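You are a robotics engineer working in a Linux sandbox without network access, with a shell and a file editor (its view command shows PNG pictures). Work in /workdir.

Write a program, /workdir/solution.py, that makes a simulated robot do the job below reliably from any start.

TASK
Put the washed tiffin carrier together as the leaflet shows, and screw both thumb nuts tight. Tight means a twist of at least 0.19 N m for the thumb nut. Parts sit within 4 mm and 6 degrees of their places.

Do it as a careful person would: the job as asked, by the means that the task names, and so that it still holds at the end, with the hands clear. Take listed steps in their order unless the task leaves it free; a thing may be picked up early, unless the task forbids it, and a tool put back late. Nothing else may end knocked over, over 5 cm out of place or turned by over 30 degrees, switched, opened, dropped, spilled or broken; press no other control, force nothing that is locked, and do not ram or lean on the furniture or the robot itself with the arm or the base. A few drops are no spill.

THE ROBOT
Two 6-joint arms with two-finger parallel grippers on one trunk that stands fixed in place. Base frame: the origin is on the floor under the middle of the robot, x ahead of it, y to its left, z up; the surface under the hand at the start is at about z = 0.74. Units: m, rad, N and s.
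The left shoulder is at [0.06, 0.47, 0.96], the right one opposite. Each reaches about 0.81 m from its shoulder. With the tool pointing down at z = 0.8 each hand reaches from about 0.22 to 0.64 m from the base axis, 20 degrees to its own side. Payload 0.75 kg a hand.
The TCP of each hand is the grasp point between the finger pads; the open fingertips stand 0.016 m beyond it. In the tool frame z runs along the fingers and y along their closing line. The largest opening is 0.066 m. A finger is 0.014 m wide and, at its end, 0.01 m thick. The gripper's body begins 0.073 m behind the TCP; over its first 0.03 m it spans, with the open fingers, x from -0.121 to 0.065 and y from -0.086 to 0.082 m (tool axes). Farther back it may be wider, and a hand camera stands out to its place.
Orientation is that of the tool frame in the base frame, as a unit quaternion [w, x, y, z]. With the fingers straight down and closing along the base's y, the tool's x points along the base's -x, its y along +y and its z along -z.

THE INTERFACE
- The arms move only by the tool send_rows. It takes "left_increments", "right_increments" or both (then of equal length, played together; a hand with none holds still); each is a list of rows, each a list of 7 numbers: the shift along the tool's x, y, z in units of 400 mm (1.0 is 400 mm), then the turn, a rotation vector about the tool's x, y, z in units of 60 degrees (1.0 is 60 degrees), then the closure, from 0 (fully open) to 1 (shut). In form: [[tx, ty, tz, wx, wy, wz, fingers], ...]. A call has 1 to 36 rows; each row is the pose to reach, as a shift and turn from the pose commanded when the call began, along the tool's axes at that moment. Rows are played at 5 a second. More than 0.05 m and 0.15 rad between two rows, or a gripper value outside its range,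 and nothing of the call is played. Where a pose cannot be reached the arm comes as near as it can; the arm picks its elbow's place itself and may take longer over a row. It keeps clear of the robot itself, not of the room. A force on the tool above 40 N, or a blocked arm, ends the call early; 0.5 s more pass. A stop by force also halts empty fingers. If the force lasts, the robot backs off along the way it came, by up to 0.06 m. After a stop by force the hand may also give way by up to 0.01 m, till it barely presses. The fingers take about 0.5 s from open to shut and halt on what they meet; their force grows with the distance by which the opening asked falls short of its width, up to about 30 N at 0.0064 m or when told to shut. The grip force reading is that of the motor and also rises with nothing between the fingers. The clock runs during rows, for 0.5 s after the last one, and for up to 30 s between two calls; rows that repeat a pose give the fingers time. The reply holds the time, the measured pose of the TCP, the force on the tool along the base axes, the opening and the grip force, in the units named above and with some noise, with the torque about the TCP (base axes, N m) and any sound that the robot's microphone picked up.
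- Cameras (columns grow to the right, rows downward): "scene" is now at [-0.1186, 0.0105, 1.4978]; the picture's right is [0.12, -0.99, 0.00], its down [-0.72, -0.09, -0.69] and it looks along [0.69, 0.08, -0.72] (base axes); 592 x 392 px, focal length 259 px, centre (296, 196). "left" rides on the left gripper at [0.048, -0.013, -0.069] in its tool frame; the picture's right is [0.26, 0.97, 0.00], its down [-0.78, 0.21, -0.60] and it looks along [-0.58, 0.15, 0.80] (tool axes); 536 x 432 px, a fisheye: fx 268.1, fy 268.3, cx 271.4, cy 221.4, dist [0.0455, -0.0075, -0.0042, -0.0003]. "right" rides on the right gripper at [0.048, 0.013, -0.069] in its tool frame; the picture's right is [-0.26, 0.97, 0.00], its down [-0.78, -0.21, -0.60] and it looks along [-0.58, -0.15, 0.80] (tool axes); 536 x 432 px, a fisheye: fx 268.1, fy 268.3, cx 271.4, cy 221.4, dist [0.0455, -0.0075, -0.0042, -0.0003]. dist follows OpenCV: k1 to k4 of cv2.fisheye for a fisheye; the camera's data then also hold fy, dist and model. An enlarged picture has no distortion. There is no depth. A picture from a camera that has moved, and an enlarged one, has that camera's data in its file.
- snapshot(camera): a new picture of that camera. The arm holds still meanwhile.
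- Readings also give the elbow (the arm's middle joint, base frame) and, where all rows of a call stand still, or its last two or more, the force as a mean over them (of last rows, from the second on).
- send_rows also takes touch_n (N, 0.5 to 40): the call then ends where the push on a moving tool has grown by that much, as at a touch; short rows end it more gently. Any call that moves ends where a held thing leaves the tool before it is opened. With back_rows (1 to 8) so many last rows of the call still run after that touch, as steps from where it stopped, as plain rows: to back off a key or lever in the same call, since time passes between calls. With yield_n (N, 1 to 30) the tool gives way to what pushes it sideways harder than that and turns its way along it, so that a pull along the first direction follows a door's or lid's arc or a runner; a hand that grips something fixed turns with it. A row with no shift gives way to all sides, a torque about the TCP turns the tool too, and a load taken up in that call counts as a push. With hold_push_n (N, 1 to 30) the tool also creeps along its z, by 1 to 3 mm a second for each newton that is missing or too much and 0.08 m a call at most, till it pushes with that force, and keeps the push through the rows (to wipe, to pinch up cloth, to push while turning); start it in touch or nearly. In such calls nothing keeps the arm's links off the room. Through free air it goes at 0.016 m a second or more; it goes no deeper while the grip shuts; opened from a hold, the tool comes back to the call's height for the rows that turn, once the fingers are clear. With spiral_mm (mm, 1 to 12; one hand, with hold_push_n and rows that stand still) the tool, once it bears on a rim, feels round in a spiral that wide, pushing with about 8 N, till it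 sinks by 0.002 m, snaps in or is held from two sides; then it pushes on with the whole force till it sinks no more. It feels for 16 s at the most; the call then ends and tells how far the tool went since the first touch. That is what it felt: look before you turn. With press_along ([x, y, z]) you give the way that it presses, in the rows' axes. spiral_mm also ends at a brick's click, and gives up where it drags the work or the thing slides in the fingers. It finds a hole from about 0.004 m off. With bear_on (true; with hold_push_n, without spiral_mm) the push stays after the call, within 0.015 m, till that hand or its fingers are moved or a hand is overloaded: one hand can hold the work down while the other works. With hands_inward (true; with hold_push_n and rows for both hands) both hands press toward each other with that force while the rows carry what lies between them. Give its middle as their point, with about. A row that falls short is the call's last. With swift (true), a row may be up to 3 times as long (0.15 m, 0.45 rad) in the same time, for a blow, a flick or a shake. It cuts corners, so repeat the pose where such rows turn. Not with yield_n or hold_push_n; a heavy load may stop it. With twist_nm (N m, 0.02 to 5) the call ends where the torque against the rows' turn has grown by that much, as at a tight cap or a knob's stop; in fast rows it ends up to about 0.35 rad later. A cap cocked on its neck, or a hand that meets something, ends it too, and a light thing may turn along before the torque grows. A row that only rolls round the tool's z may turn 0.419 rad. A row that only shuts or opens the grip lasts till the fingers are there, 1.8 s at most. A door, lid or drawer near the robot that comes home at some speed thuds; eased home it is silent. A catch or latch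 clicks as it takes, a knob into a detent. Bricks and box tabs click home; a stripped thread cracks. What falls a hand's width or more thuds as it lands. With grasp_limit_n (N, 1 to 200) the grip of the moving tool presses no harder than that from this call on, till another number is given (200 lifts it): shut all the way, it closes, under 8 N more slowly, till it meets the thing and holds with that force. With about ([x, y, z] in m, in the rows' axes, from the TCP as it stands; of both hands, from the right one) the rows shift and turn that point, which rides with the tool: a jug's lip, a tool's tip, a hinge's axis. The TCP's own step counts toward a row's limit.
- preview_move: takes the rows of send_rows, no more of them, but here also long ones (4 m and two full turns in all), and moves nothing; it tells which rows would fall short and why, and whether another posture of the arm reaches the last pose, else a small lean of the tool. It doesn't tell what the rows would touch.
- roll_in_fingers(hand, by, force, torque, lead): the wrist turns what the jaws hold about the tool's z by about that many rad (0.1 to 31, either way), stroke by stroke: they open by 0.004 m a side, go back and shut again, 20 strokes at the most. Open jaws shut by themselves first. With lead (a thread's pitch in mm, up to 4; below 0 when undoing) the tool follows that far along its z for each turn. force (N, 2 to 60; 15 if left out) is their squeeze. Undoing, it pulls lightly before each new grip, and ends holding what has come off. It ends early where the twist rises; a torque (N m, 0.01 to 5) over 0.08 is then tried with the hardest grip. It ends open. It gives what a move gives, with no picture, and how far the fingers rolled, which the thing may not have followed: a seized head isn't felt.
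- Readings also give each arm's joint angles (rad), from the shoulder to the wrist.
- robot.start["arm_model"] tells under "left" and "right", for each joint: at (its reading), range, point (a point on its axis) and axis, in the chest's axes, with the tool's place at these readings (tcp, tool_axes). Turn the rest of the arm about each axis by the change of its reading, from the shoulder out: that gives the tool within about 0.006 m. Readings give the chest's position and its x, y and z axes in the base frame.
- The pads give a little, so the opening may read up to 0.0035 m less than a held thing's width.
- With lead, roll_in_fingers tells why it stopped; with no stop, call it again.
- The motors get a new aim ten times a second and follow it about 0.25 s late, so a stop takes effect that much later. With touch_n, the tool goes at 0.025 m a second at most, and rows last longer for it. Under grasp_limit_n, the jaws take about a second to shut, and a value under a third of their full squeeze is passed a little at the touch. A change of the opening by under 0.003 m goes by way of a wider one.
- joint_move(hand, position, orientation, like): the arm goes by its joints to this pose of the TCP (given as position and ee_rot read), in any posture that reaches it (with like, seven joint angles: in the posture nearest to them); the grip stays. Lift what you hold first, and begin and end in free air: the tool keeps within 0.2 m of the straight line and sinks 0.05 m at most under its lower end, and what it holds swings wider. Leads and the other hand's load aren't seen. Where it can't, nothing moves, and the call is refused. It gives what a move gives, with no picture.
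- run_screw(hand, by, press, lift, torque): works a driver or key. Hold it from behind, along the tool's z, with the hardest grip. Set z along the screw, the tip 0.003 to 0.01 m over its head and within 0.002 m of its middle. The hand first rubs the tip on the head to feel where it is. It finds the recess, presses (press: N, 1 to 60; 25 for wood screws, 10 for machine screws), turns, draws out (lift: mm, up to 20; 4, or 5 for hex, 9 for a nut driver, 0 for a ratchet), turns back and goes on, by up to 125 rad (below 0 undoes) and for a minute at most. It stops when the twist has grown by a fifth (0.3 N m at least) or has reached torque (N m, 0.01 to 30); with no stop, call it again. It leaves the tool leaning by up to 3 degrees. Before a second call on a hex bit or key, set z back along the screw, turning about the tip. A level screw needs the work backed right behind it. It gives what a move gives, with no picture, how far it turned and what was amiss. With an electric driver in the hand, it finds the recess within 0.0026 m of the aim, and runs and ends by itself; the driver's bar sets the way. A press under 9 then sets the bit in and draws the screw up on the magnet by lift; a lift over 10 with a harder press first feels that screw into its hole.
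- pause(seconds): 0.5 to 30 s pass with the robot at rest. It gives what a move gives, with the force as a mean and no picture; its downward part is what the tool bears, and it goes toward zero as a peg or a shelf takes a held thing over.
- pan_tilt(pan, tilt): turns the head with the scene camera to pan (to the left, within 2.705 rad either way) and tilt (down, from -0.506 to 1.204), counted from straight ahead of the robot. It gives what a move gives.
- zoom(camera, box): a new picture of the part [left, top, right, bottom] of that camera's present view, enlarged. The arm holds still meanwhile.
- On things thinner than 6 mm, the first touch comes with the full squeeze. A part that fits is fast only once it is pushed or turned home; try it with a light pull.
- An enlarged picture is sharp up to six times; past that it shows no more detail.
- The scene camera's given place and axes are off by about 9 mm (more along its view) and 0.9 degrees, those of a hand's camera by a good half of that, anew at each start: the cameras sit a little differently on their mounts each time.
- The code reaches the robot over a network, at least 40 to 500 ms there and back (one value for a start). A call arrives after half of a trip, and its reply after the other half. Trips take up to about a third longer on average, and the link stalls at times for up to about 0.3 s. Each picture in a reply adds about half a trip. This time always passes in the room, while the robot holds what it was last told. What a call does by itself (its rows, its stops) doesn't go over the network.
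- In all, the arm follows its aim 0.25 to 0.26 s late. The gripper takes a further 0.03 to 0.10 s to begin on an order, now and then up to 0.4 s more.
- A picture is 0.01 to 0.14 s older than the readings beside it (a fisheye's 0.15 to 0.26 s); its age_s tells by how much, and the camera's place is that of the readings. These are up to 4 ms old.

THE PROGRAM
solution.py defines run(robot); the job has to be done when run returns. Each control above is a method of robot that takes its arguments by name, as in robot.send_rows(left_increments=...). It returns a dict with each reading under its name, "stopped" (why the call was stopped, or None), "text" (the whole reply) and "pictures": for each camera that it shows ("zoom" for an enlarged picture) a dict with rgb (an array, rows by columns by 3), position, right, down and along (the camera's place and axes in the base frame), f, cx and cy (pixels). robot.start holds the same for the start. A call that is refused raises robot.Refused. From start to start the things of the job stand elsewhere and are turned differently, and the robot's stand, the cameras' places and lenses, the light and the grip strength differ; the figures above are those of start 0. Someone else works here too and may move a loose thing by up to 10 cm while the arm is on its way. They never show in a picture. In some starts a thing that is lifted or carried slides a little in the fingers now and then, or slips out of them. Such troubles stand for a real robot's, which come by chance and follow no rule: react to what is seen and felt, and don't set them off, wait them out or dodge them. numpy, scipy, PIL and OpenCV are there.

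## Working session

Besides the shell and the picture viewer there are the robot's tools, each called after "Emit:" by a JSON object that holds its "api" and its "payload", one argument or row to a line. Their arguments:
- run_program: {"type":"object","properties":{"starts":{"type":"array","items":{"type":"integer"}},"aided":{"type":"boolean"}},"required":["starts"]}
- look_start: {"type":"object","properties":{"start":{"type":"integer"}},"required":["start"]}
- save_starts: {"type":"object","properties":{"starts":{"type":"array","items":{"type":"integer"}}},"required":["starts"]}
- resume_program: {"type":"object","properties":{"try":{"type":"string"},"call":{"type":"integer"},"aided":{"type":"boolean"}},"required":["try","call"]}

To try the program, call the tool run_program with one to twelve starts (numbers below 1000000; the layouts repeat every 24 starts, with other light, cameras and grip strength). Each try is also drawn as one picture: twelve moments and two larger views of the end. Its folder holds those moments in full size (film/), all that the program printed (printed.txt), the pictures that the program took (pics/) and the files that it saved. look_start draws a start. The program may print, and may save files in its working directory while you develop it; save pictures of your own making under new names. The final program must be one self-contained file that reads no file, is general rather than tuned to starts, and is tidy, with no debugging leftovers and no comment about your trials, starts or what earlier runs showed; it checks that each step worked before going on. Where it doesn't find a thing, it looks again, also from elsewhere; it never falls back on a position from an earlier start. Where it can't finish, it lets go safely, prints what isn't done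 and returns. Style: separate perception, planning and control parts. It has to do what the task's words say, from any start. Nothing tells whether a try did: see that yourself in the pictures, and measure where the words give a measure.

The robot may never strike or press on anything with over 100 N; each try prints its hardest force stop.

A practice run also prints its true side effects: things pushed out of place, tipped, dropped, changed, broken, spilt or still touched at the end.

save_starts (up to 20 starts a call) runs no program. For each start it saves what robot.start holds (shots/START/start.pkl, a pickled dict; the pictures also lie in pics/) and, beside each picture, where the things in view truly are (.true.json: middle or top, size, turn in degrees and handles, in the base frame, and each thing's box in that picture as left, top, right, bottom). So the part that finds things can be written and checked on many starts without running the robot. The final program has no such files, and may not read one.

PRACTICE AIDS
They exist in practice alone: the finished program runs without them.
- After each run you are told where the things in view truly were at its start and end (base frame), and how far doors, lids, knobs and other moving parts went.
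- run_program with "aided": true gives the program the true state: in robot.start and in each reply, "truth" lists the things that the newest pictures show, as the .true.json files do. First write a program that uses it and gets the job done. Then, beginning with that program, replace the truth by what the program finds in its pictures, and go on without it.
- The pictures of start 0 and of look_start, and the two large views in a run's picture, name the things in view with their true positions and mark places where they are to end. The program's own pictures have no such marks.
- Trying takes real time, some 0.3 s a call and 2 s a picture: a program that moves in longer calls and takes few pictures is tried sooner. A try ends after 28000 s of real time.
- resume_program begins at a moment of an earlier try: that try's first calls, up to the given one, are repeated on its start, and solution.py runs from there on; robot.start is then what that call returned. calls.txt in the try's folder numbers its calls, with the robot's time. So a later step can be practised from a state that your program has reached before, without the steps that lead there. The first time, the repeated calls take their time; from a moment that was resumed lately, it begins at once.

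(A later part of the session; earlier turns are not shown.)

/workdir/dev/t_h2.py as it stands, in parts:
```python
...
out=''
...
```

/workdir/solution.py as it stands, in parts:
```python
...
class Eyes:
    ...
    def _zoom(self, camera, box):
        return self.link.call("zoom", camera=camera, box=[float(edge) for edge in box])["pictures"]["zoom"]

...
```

Emit:
{"api": "run_program", "payload": {
  "starts": [212,213,214,215,217,218,219,220,221,222,223,228],
  "aided": false
}}

```text
start 212: the program ran to its end; ended at 1203 s after 522 calls; force stops 0; side effects: none; picture: runs/043_start212/film.png
truly, at the start (base frame, m): carrier frame middle [0.375, 0.018, 0.841], turned -91.0 degrees; food tin middle [0.514, -0.194, 0.777], turned 114.0 degrees; food tin middle [0.294, 0.261, 0.777], turned 73.0 degrees; food tin middle [0.554, 0.227, 0.777], turned -98.0 degrees; tin lid middle [0.312, -0.201, 0.766], turned -91.0 degrees; carrying handle middle [0.565, 0.027, 0.786], turned -92.0 degrees; thumb nut middle [0.235, 0.045, 0.758], turned 124.0 degrees; thumb nut middle [0.219, -0.221, 0.758], turned -62.0 degrees; brown draining board middle [0.395, 0.018, 0.745], turned -91.0 degrees
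truly, at the end (base frame, m): carrier frame middle [0.379, 0.014, 0.841], turned -101.0 degrees; food tin middle [0.378, 0.014, 0.783], turned 80.0 degrees; food tin middle [0.378, 0.014, 0.833], turned -100.0 degrees; food tin middle [0.378, 0.013, 0.883], turned -101.0 degrees; tin lid middle [0.377, 0.013, 0.921], turned 170.0 degrees; carrying handle middle [0.379, 0.015, 0.951], turned -101.0 degrees; thumb nut middle [0.392, 0.087, 0.927], turned 120.0 degrees; thumb nut middle [0.365, -0.058, 0.927], turned 174.0 degrees; steamer pot middle [0.322, 0.984, 0.827], turned -123.0 degrees

start 213: the program ran to its end; ended at 1446 s after 636 calls; force stops 0; side effects: none; picture: runs/043_start213/film.png
truly, at the start (base frame, m): carrier frame middle [0.435, -0.01, 0.841], turned -90.0 degrees; food tin middle [0.545, -0.277, 0.777], turned -68.0 degrees; food tin middle [0.367, 0.29, 0.777], turned -118.0 degrees; food tin middle [0.597, 0.17, 0.777], turned 167.0 degrees; tin lid middle [0.329, -0.258, 0.766], turned 115.0 degrees; carrying handle middle [0.58, -0.01, 0.786], turned -87.0 degrees; thumb nut middle [0.255, -0.087, 0.748], turned 94.0 degrees; thumb nut middle [0.262, 0.014, 0.749], turned 59.0 degrees; brown draining board middle [0.455, -0.01, 0.745], turned -90.0 degrees
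truly, at the end (base frame, m): carrier frame middle [0.398, -0.01, 0.841], turned -112.0 degrees; food tin middle [0.397, -0.011, 0.783], turned -112.0 degrees; food tin middle [0.398, -0.01, 0.833], turned 67.0 degrees; food tin middle [0.398, -0.01, 0.883], turned 68.0 degrees; tin lid middle [0.399, -0.01, 0.921], turned -12.0 degrees; carrying handle middle [0.399, -0.009, 0.951], turned -113.0 degrees; thumb nut middle [0.369, -0.078, 0.927], turned -75.0 degrees; thumb nut middle [0.426, 0.059, 0.927], turned 79.0 degrees; steamer pot middle [0.372, 0.984, 0.827], turned -123.0 degrees

start 214: the program ran to its end; ended at 1369 s after 595 calls; force stops 0; side effects: none; picture: runs/043_start214/film.png
truly, at the start (base frame, m): carrier frame middle [0.427, 0.023, 0.841], turned -91.0 degrees; food tin middle [0.578, -0.266, 0.777], turned 114.0 degrees; food tin middle [0.353, 0.338, 0.777], turned -14.0 degrees; food tin middle [0.593, 0.236, 0.777], turned -6.0 degrees; tin lid middle [0.372, -0.276, 0.766], turned -2.0 degrees; carrying handle middle [0.588, 0.063, 0.786], turned 81.0 degrees; thumb nut middle [0.269, -0.099, 0.758], turned -135.0 degrees; thumb nut middle [0.509, -0.093, 0.758], turned 142.0 degrees; brown draining board middle [0.447, 0.022, 0.745], turned -91.0 degrees
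truly, at the end (base frame, m): carrier frame middle [0.385, 0.008, 0.841], turned -100.0 degrees; food tin middle [0.385, 0.009, 0.783], turned 81.0 degrees; food tin middle [0.385, 0.008, 0.833], turned 80.0 degrees; food tin middle [0.385, 0.008, 0.883], turned -100.0 degrees; tin lid middle [0.384, 0.007, 0.921], turned -132.0 degrees; carrying handle middle [0.385, 0.008, 0.951], turned 80.0 degrees; thumb nut middle [0.372, -0.065, 0.927], turned 135.0 degrees; thumb nut middle [0.397, 0.081, 0.927], turned 28.0 degrees

start 215: the program ran to its end; ended at 1336 s after 619 calls; force stops 0; side effects: none; picture: runs/043_start215/film.png
truly, at the start (base frame, m): carrier frame middle [0.366, -0.175, 0.841], turned 0.0 degrees; food tin middle [0.524, -0.404, 0.777], turned -49.0 degrees; food tin middle [0.296, 0.175, 0.777], turned -97.0 degrees; food tin middle [0.564, 0.078, 0.777], turned 100.0 degrees; tin lid middle [0.313, -0.394, 0.766], turned -112.0 degrees; carrying handle middle [0.637, -0.136, 0.752], turned -87.0 degrees; thumb nut middle [0.24, -0.126, 0.758], turned -134.0 degrees; thumb nut middle [0.216, -0.27, 0.748], turned 143.0 degrees; brown draining board middle [0.409, -0.118, 0.745], turned -87.0 degrees; tiffin carrier leaflet middle [0.771, -0.025, 0.873], turned -88.0 degrees
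truly, at the end (base frame, m): carrier frame middle [0.366, -0.017, 0.841], turned 81.0 degrees; food tin middle [0.368, -0.017, 0.783], turned -100.0 degrees; food tin middle [0.367, -0.016, 0.833], turned 81.0 degrees; food tin middle [0.366, -0.017, 0.883], turned 81.0 degrees; tin lid middle [0.365, -0.017, 0.921], turned 163.0 degrees; carrying handle middle [0.367, -0.016, 0.951], turned -100.0 degrees; thumb nut middle [0.355, -0.09, 0.927], turned 106.0 degrees; thumb nut middle [0.378, 0.056, 0.927], turned -9.0 degrees; steamer pot middle [0.322, 0.884, 0.827], turned -123.0 degrees

start 217: the program ran to its end; ended at 1340 s after 641 calls; force stops 0; side effects: none; picture: runs/043_start217/film.png
truly, at the start (base frame, m): carrier frame middle [0.385, -0.06, 0.841], turned -90.0 degrees; food tin middle [0.548, -0.351, 0.777], turned -116.0 degrees; food tin middle [0.32, 0.148, 0.777], turned -96.0 degrees; food tin middle [0.515, 0.242, 0.777], turned 51.0 degrees; tin lid middle [0.292, -0.308, 0.766], turned 146.0 degrees; carrying handle middle [0.519, -0.126, 0.786], turned -75.0 degrees; thumb nut middle [0.305, -0.19, 0.758], turned -81.0 degrees; thumb nut middle [0.426, -0.186, 0.758], turned -25.0 degrees; brown draining board middle [0.405, -0.06, 0.745], turned -90.0 degrees; tiffin carrier leaflet middle [0.747, -0.008, 0.873], turned -91.0 degrees
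truly, at the end (base frame, m): carrier frame middle [0.396, -0.014, 0.841], turned -92.0 degrees; food tin middle [0.397, -0.013, 0.783], turned -92.0 degrees; food tin middle [0.397, -0.014, 0.833], turned 88.0 degrees; food tin middle [0.396, -0.014, 0.883], turned 89.0 degrees; tin lid middle [0.396, -0.014, 0.921], turned -63.0 degrees; carrying handle middle [0.396, -0.013, 0.951], turned -92.0 degrees; thumb nut middle [0.394, -0.088, 0.927], turned 155.0 degrees; thumb nut middle [0.398, 0.06, 0.927], turned 79.0 degrees; steamer pot middle [0.322, 0.934, 0.827], turned -123.0 degrees
Trouble: the handle did not come with the hand
Trouble: the right arm was stopped: stopped in row 1 (right hand): the held thing left the tool; the commanded pose is now the measured one

start 218: the program ran to its end; ended at 1287 s after 620 calls; force stops 0; side effects: none; picture: runs/043_start218/film.png
truly, at the start (base frame, m): carrier frame middle [0.355, 0.081, 0.841], turned 99.0 degrees; food tin middle [0.548, -0.174, 0.777], turned -95.0 degrees; food tin middle [0.281, 0.305, 0.777], turned 99.0 degrees; food tin middle [0.522, 0.313, 0.777], turned -47.0 degrees; tin lid middle [0.297, -0.147, 0.766], turned -143.0 degrees; carrying handle middle [0.524, 0.091, 0.786], turned -87.0 degrees; thumb nut middle [0.608, 0.123, 0.748], turned -135.0 degrees; thumb nut middle [0.201, 0.108, 0.752], turned 129.0 degrees; brown draining board middle [0.399, 0.092, 0.745], turned -90.0 degrees; tiffin carrier leaflet middle [0.755, 0.045, 0.873], turned -88.0 degrees
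truly, at the end (base frame, m): carrier frame middle [0.37, 0.022, 0.841], turned 81.0 degrees; food tin middle [0.371, 0.021, 0.783], turned -99.0 degrees; food tin middle [0.371, 0.022, 0.833], turned -99.0 degrees; food tin middle [0.372, 0.022, 0.883], turned 81.0 degrees; tin lid middle [0.372, 0.022, 0.921], turned -92.0 degrees; carrying handle middle [0.371, 0.022, 0.951], turned -99.0 degrees; thumb nut middle [0.382, 0.095, 0.927], turned 150.0 degrees; thumb nut middle [0.359, -0.051, 0.927], turned 80.0 degrees
Trouble: the tin is not where it was

start 219: the program ran to its end; ended at 1360 s after 586 calls; force stops 0; side effects: none; picture: runs/043_start219/film.png
truly, at the start (base frame, m): carrier frame middle [0.423, 0.004, 0.841], turned -89.0 degrees; food tin middle [0.553, -0.311, 0.777], turned -38.0 degrees; food tin middle [0.322, 0.197, 0.777], turned -75.0 degrees; food tin middle [0.551, 0.254, 0.777], turned 91.0 degrees; tin lid middle [0.353, -0.25, 0.766], turned 70.0 degrees; carrying handle middle [0.579, 0.048, 0.786], turned -81.0 degrees; thumb nut middle [0.328, -0.109, 0.758], turned 78.0 degrees; thumb nut middle [0.525, -0.03, 0.758], turned -171.0 degrees; brown draining board middle [0.443, 0.005, 0.745], turned -89.0 degrees
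truly, at the end (base frame, m): carrier frame middle [0.373, -0.007, 0.841], turned -100.0 degrees; food tin middle [0.374, -0.006, 0.783], turned -100.0 degrees; food tin middle [0.374, -0.007, 0.833], turned 80.0 degrees; food tin middle [0.373, -0.006, 0.883], turned 79.0 degrees; tin lid middle [0.373, -0.007, 0.921], turned 1.0 degrees; carrying handle middle [0.373, -0.006, 0.951], turned -101.0 degrees; thumb nut middle [0.36, -0.08, 0.927], turned 26.0 degrees; thumb nut middle [0.386, 0.066, 0.927], turned 77.0 degrees; steamer pot middle [0.372, 0.984, 0.827], turned -123.0 degrees

start 220: the program ran to its end; ended at 1234 s after 574 calls; force stops 0; side effects: none; picture: runs/043_start220/film.png
truly, at the start (base frame, m): carrier frame middle [0.487, -0.124, 0.841], turned -89.0 degrees; food tin middle [0.627, -0.388, 0.777], turned 77.0 degrees; food tin middle [0.399, 0.178, 0.777], turned -23.0 degrees; food tin middle [0.594, 0.098, 0.777], turned -84.0 degrees; tin lid middle [0.447, -0.412, 0.766], turned -121.0 degrees; carrying handle middle [0.607, -0.098, 0.786], turned 89.0 degrees; thumb nut middle [0.328, -0.131, 0.758], turned -168.0 degrees; thumb nut middle [0.315, 0.02, 0.752], turned 177.0 degrees; brown draining board middle [0.507, -0.124, 0.745], turned -89.0 degrees
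truly, at the end (base frame, m): carrier frame middle [0.397, 0.008, 0.841], turned -94.0 degrees; food tin middle [0.397, 0.007, 0.783], turned 85.0 degrees; food tin middle [0.398, 0.007, 0.833], turned 85.0 degrees; food tin middle [0.398, 0.008, 0.883], turned -94.0 degrees; tin lid middle [0.398, 0.008, 0.921], turned -4.0 degrees; carrying handle middle [0.398, 0.008, 0.951], turned 85.0 degrees; thumb nut middle [0.392, -0.066, 0.927], turned 112.0 degrees; thumb nut middle [0.402, 0.082, 0.927], turned 176.0 degrees; steamer pot middle [0.422, 0.834, 0.827], turned -123.0 degrees; deep pan middle [0.045, 0.838, 0.837], turned -90.0 degrees; stock pot middle [0.046, 0.83, 0.84], turned -116.0 degrees

start 221: the program ran to its end; ended at 1093 s after 547 calls; force stops 0; side effects: none; picture: runs/043_start221/film.png
truly, at the start (base frame, m): carrier frame middle [0.438, -0.078, 0.841], turned -90.0 degrees; food tin middle [0.62, -0.331, 0.777], turned 85.0 degrees; food tin middle [0.33, 0.191, 0.777], turned -53.0 degrees; food tin middle [0.566, 0.137, 0.777], turned 52.0 degrees; tin lid middle [0.336, -0.31, 0.766], turned -136.0 degrees; carrying handle middle [0.604, -0.097, 0.786], turned 64.0 degrees; thumb nut middle [0.256, -0.13, 0.748], turned -15.0 degrees; thumb nut middle [0.362, 0.055, 0.758], turned -158.0 degrees; brown draining board middle [0.458, -0.078, 0.745], turned -90.0 degrees
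truly, at the end (base frame, m): carrier frame middle [0.363, -0.006, 0.841], turned -94.0 degrees; food tin middle [0.363, -0.007, 0.783], turned 87.0 degrees; food tin middle [0.364, -0.007, 0.833], turned 86.0 degrees; food tin middle [0.364, -0.006, 0.883], turned 86.0 degrees; tin lid middle [0.364, -0.006, 0.921], turned 130.0 degrees; carrying handle middle [0.363, -0.006, 0.951], turned 85.0 degrees; thumb nut middle [0.358, -0.08, 0.927], turned -156.0 degrees; thumb nut middle [0.368, 0.068, 0.927], turned -64.0 degrees; steamer pot middle [0.372, 0.934, 0.827], turned -123.0 degrees

start 222: the program ran to its end; ended at 1414 s after 601 calls; force stops 0; side effects: none; picture: runs/043_start222/film.png
truly, at the start (base frame, m): carrier frame middle [0.498, -0.1, 0.841], turned 98.0 degrees; food tin middle [0.684, -0.397, 0.777], turned -113.0 degrees; food tin middle [0.452, 0.154, 0.777], turned 168.0 degrees; food tin middle [0.677, 0.134, 0.777], turned 59.0 degrees; tin lid middle [0.505, -0.346, 0.766], turned 179.0 degrees; carrying handle middle [0.658, -0.097, 0.786], turned 113.0 degrees; thumb nut middle [0.365, -0.251, 0.748], turned 99.0 degrees; thumb nut middle [0.387, -0.325, 0.758], turned -106.0 degrees; brown draining board middle [0.555, -0.155, 0.745], turned -87.0 degrees
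truly, at the end (base frame, m): carrier frame middle [0.42, -0.014, 0.841], turned 93.0 degrees; food tin middle [0.42, -0.015, 0.783], turned -87.0 degrees; food tin middle [0.42, -0.015, 0.833], turned -88.0 degrees; food tin middle [0.42, -0.014, 0.883], turned 92.0 degrees; tin lid middle [0.42, -0.014, 0.921], turned -104.0 degrees; carrying handle middle [0.42, -0.014, 0.951], turned 92.0 degrees; thumb nut middle [0.416, 0.06, 0.927], turned -162.0 degrees; thumb nut middle [0.423, -0.088, 0.927], turned 126.0 degrees; steamer pot middle [0.472, 0.834, 0.827], turned -123.0 degrees; deep pan middle [0.095, 0.838, 0.837], turned -90.0 degrees; stock pot middle [0.096, 0.83, 0.84], turned -116.0 degrees

start 223: the program ran to its end; ended at 1612 s after 683 calls; force stops 0; side effects: none; picture: runs/043_start223/film.png
truly, at the start (base frame, m): carrier frame middle [0.453, 0.048, 0.841], turned -177.0 degrees; food tin middle [0.566, -0.197, 0.777], turned -154.0 degrees; food tin middle [0.404, 0.261, 0.777], turned -82.0 degrees; food tin middle [0.603, 0.191, 0.777], turned 179.0 degrees; tin lid middle [0.376, -0.213, 0.766], turned -91.0 degrees; carrying handle middle [0.516, -0.058, 0.786], turned -176.0 degrees; thumb nut middle [0.265, 0.079, 0.748], turned -168.0 degrees; thumb nut middle [0.279, -0.237, 0.758], turned -35.0 degrees; brown draining board middle [0.458, 0.006, 0.745], turned -91.0 degrees
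truly, at the end (base frame, m): carrier frame middle [0.379, 0.0, 0.841], turned -105.0 degrees; food tin middle [0.38, 0.0, 0.783], turned -106.0 degrees; food tin middle [0.38, 0.001, 0.833], turned 75.0 degrees; food tin middle [0.38, 0.0, 0.883], turned 75.0 degrees; tin lid middle [0.38, 0.0, 0.921], turned -165.0 degrees; carrying handle middle [0.381, 0.001, 0.951], turned -106.0 degrees; thumb nut middle [0.399, 0.071, 0.927], turned -9.0 degrees; thumb nut middle [0.359, -0.071, 0.927], turned 25.0 degrees
Trouble: the left arm cannot reach that far
Trouble: the left arm was stopped: stopped in row 5 (left hand): the held thing left the tool; the commanded pose is now the measured one
Trouble: the nut does not sit right

start 228: the program ran to its end; ended at 1184 s after 573 calls; force stops 0; side effects: none; picture: runs/043_start228/film.png
truly, at the start (base frame, m): carrier frame middle [0.421, -0.17, 0.841], turned -89.0 degrees; food tin middle [0.575, -0.439, 0.777], turned 91.0 degrees; food tin middle [0.358, 0.133, 0.777], turned -111.0 degrees; food tin middle [0.546, 0.144, 0.777], turned 105.0 degrees; tin lid middle [0.383, -0.481, 0.766], turned 1.0 degrees; carrying handle middle [0.597, -0.064, 0.786], turned -128.0 degrees; thumb nut middle [0.528, -0.273, 0.758], turned 76.0 degrees; thumb nut middle [0.267, -0.271, 0.758], turned 50.0 degrees; brown draining board middle [0.441, -0.17, 0.745], turned -89.0 degrees
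truly, at the end (base frame, m): carrier frame middle [0.343, -0.048, 0.841], turned -94.0 degrees; food tin middle [0.343, -0.048, 0.783], turned 86.0 degrees; food tin middle [0.343, -0.048, 0.833], turned -94.0 degrees; food tin middle [0.343, -0.048, 0.883], turned 87.0 degrees; tin lid middle [0.343, -0.047, 0.921], turned -76.0 degrees; carrying handle middle [0.343, -0.048, 0.951], turned -94.0 degrees; thumb nut middle [0.338, -0.122, 0.927], turned 46.0 degrees; thumb nut middle [0.348, 0.026, 0.927], turned -56.0 degrees; steamer pot middle [0.372, 0.834, 0.827], turned -123.0 degrees
```

```bash
cd /workdir; cmp solution.py tmp/built_043.py && cmp solution.py runs/043_start228/solution.py && echo same; python - <<'E'
import cv2,numpy as np,glob
ims=[]
for s in (212,213,214,215,217,218,219,220,221,222,223,228):
    d=f'/workdir/runs/043_start{s}'; f=sorted(glob.glob(d+'/pics/*_zoom.png'),key=lambda p:int(p.split('/')[-1].split('_')[0]))[-1]
    im=cv2.resize(cv2.imread(f),(400,265)); cv2.putText(im,str(s),(5,20),0,0.7,(0,0,255),2); ims.append(im)
    c=[l.split() for l in open(d+'/calls.txt')]
    print(s,'joint_move at',[int(x[0]) for x in c if x[3]=='joint_move'],'of',len(c),'|',open(d+'/printed.txt').read().count('Not done'),'not done')
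cv2.imwrite('/workdir/tmp/m.png',np.vstack([np.hstack(ims[k:k+4]) for k in range(0,12,4)]))
E
for s in 217 218 223; do echo $s; awk '{printf "%s",substr($4,1,2)=="se"?"r":substr($4,1,1); if(NR%100==0) print " " $2}' runs/043_start$s/calls.txt; echo; done
```

```text
same
212 joint_move at [1, 4, 418, 448, 477, 507] of 522 | 0 not done
213 joint_move at [1, 4, 391, 409, 525, 560, 590, 621] of 636 | 0 not done
214 joint_move at [1, 4, 491, 522, 551, 580] of 595 | 0 not done
215 joint_move at [1, 4, 513, 544, 574, 604] of 619 | 0 not done
217 joint_move at [1, 4, 235, 402, 534, 564, 593, 626] of 641 | 0 not done
218 joint_move at [1, 4, 513, 544, 574, 605] of 620 | 0 not done
219 joint_move at [1, 4, 479, 509, 540, 571] of 586 | 0 not done
220 joint_move at [1, 4, 466, 496, 526, 559] of 574 | 0 not done
221 joint_move at [1, 4, 442, 473, 502, 532] of 547 | 0 not done
222 joint_move at [1, 4, 489, 521, 555, 586] of 601 | 0 not done
223 joint_move at [1, 4, 101, 335, 439, 575, 607, 638, 668] of 683 | 0 not done
228 joint_move at [1, 4, 468, 498, 528, 558] of 573 | 0 not done
217
jsrjsrpszzzzzzzzzzzzzzzzzrsrsrrsrsrzrrsszrrrszrrszrrrszrrrsszrrrszrszrrrszrrrsrrrszrszrrrszrrsrrrszr 220.9
rsszzrsszzrsszzrrrsszzrrrsszrrrsrrrszrrsszzrsszzrsszzrrrsszzrrrsrrrszrrsszzrsszzrsszzrrrsszzrrrsrrrs 419.8
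zrrsszzrsszzrsszzrrrsszzrrrsrrrszrjrzzzzzzzrrsrrrszrrsszzrsszzrsszzrrsszzrsszzrrrsszzrrrsszrrrszrrss 603.3
zzrsszzrsszzrrsszzrrrsszzrsszzrrsszzrrrsszzrrrsszzrrrsszzrrrrrsszzrrrsszrrrszrrsszzrsszzrsszzrrsszzr 832.4
rjsszzrrsszzrsszzrsszzrsszzrrsszzrrrsszzrsszzrrrrsszzrrrrsszzrrrsszzrrrrsszzrrrsszzrrrrrrsszzrrrsszz 1097.4
rsszzrrrrrrsszzrrrszrszrrrszrszrrjrrrrrrsszzrrrszrszrrrszrszrrrjrrrrrrsszzrrrszrszrrrszrszrrjrrrrrrs 1275.8
szzrrrszrszrrrszrszrszrrrjrrrrrrsszzrrzzz
218
jsrjsrpszzzzzzzzzzzzzzzzzrsszrsrrsrsrrsszszrzzzrsszrrsszrzrrsszrrrszrszrrrszrrrsszrrrszrszrrrszrrrsr 216.8
rrszrszrrrszrrrsrrrszrrsszzrsszzrsszzrrrsszzrrrsrrrszrrsszzrsszzrsszzrrrsszzrrrssrzzzzzzzzzrrsrrrszr 415.1
rrsszzrsszzrsszzrrrsszzrrrsrrrszrrsszzrsszzrsszzrrrsszzrrrsrrrszrrsszzrsszzrsszzrrrsszzrrrsszrrrszrr 597.7
sszzrsszzrsszzrsszzrrsszzrrrsszzrsszzrrrsszzrrrsszzrrrsszzrrrsszzrrrrrsszzrrrsszrrrszrrsszzrsszzrssz 816.2
zrrsszzrrrsszzrsszzrrrrsszzrrrrsszzrrrrsszzrrrrsszzrrrrsszzrrrrrrrsszzrrrsszzrsszzrrrrrrsszzrrrszrsz 1107.2
rrrrszrszrrrjrrrrrrsszzrrrszrszrrrrszrszrrrjrrrrrrsszzrrrszrszrrrszrszrrrjrrrrrrsszzrrrszrszrrrrszrs 1253.2
zrrrjrrrrrrsszzrrzzz
223
jsrjsrpszzzzzzzzzzzzzzzzzrsrsrrsrsrrsszrrsszrzrrsszrrrszrrszrrrszrrsrrrszrrszrszrszrzzzzzzzzrrszrszr 244.9
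jrzzzzzzzzzzrsszrrrsrrrszrszrrrszrrrsrrrszrrsszzrsszzrsszzrrrsszzrrrsrrrszrrsszzrsszzrsszzrrrsszzrrr 476.1
srrrszrrsszzrsszzrsszzrrrsszzrrrsrrrszrrsszzrsszzrsszzrrrsszzrrrsrrrszrrsszzrsszzrsszzrsszzrrrsszzrr 685.8
rsszrrrszrrrsszzrsszzrsszzrrsszzrrjsszzrrsszzrrzzzzzrrrsszzrsszzrrrsszzrrrsszzrrrrsszzrrrsszzrrrrrrs 967.8
szzrrrsszrrrszrrsszzrsszzrsszzrrsszzrrjsszzrrsszzrsszzrrsszzrrrsszzrsszzrrsszzrrrsszzrsszzrrrsszzrss 1188.6
zzrrrsszzrsszzrrsszzrrrrrrsszzrrrsszzrsszzrrrrrrsszzrrrszrszrrrrszrszrrrrrjrrrrrrsszzrrrszrszrrrszrs 1453.2
zrrrrrjrrrrrrsszzrrrszrszrrrrszrszrrrjrrrrrrsszzrrrszrszrrrrszrszrrjrrrrrrsszzrrzzz
```

View /workdir/tmp/m.png

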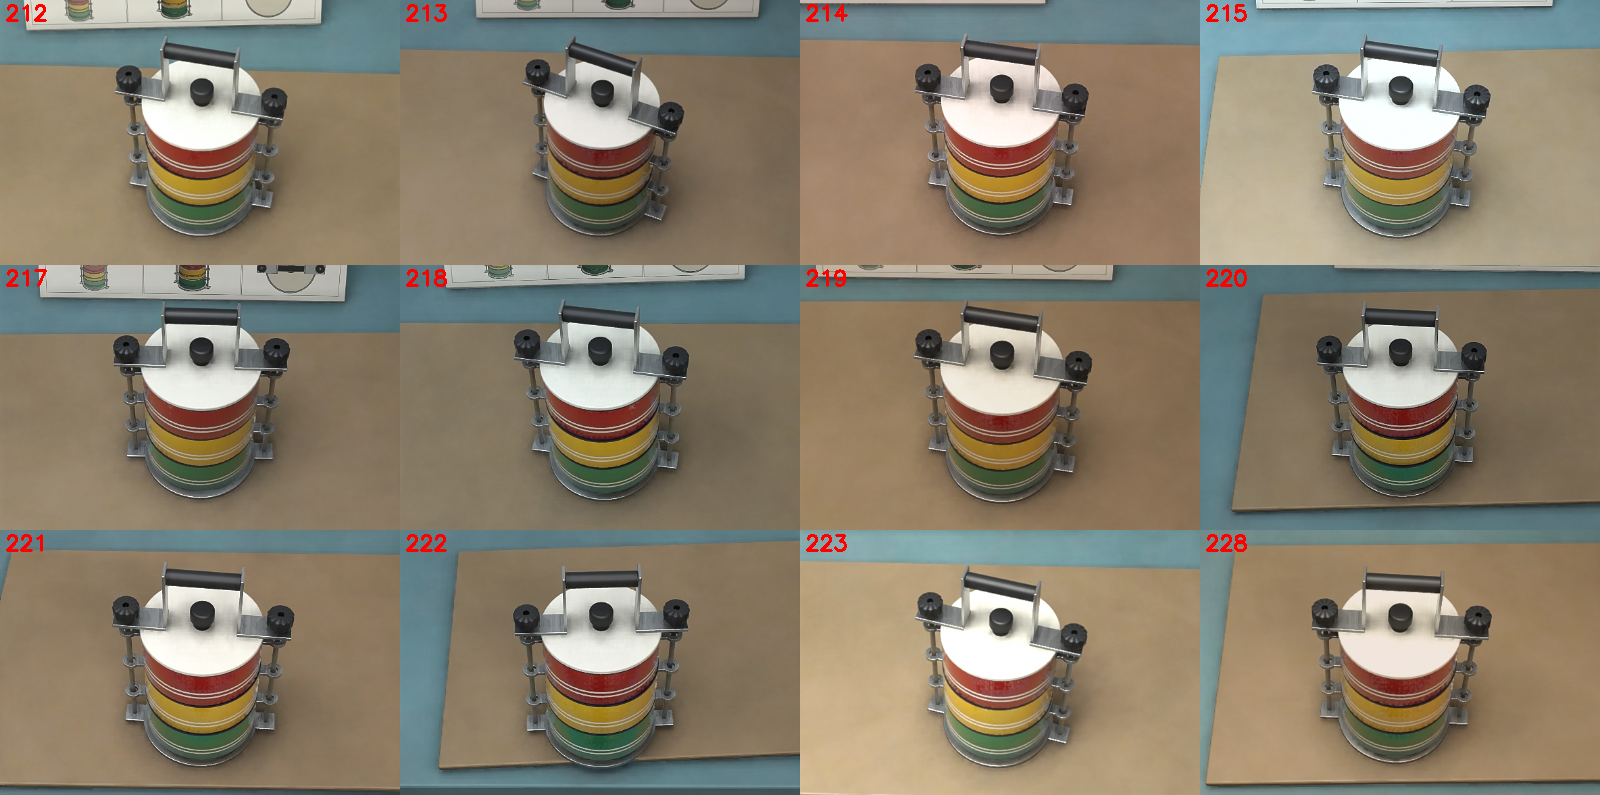

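```bash
cd /workdir; python - <<'E'
import cv2,numpy as np,glob
def pics(s): return sorted(glob.glob(f'/workdir/runs/043_start{s}/pics/*.png'),key=lambda p:int(p.split('/')[-1].split('_')[0]))
def at(s,calls):
    c=[l.split() for l in open(f'/workdir/runs/043_start{s}/calls.txt')]; P=[p for p in pics(s) if not p.split('/')[-1].startswith('000')]
    idx=[int(x[0]) for x in c if x[3] in('snapshot','zoom')]; out=[]
    for k in calls:
        im=cv2.resize(cv2.imread(P[idx.index(min(i for i in idx if i>=k))]),(400,280)); cv2.putText(im,f'{s} #{k}',(5,20),0,0.7,(0,0,255),2); out.append(im)
    return out
ims=at(217,[228,232,233,240])+at(218,[181,182,184,186])+at(223,[74,83,99,104])+at(223,[339,346,348,356])
cv2.imwrite('/workdir/tmp/m2.png',np.vstack([np.hstack(ims[k:k+4]) for k in range(0,16,4)]))
E
```

```text
(no output)
```

View /workdir/tmp/m2.png

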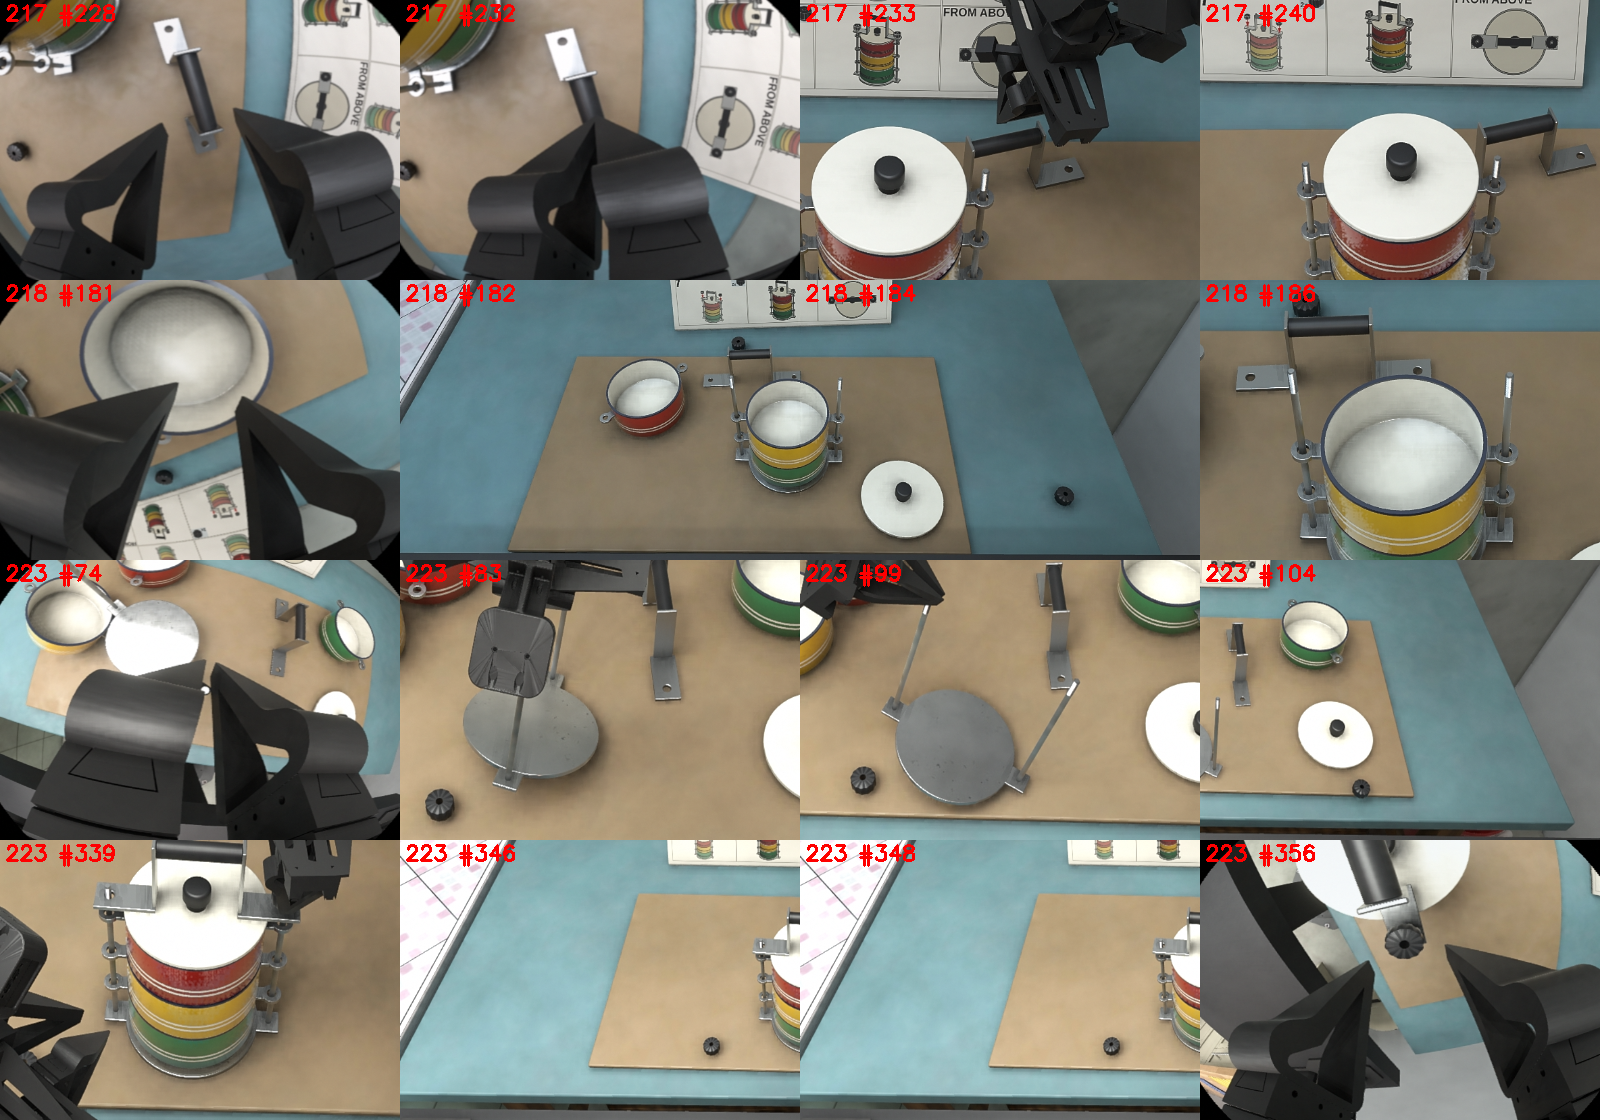

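```bash
cd /workdir && cmp solution.py tmp/built_043.py && echo "same as the tried file" && python -c "import ast;ast.parse(open('solution.py').read());print('parses')" && wc -l solution.py && grep -nE "open\(|pickle|truth|imwrite|\.save\(|np\.load" solution.py | head
```

```text
same as the tried file
parses
2586 solution.py
```

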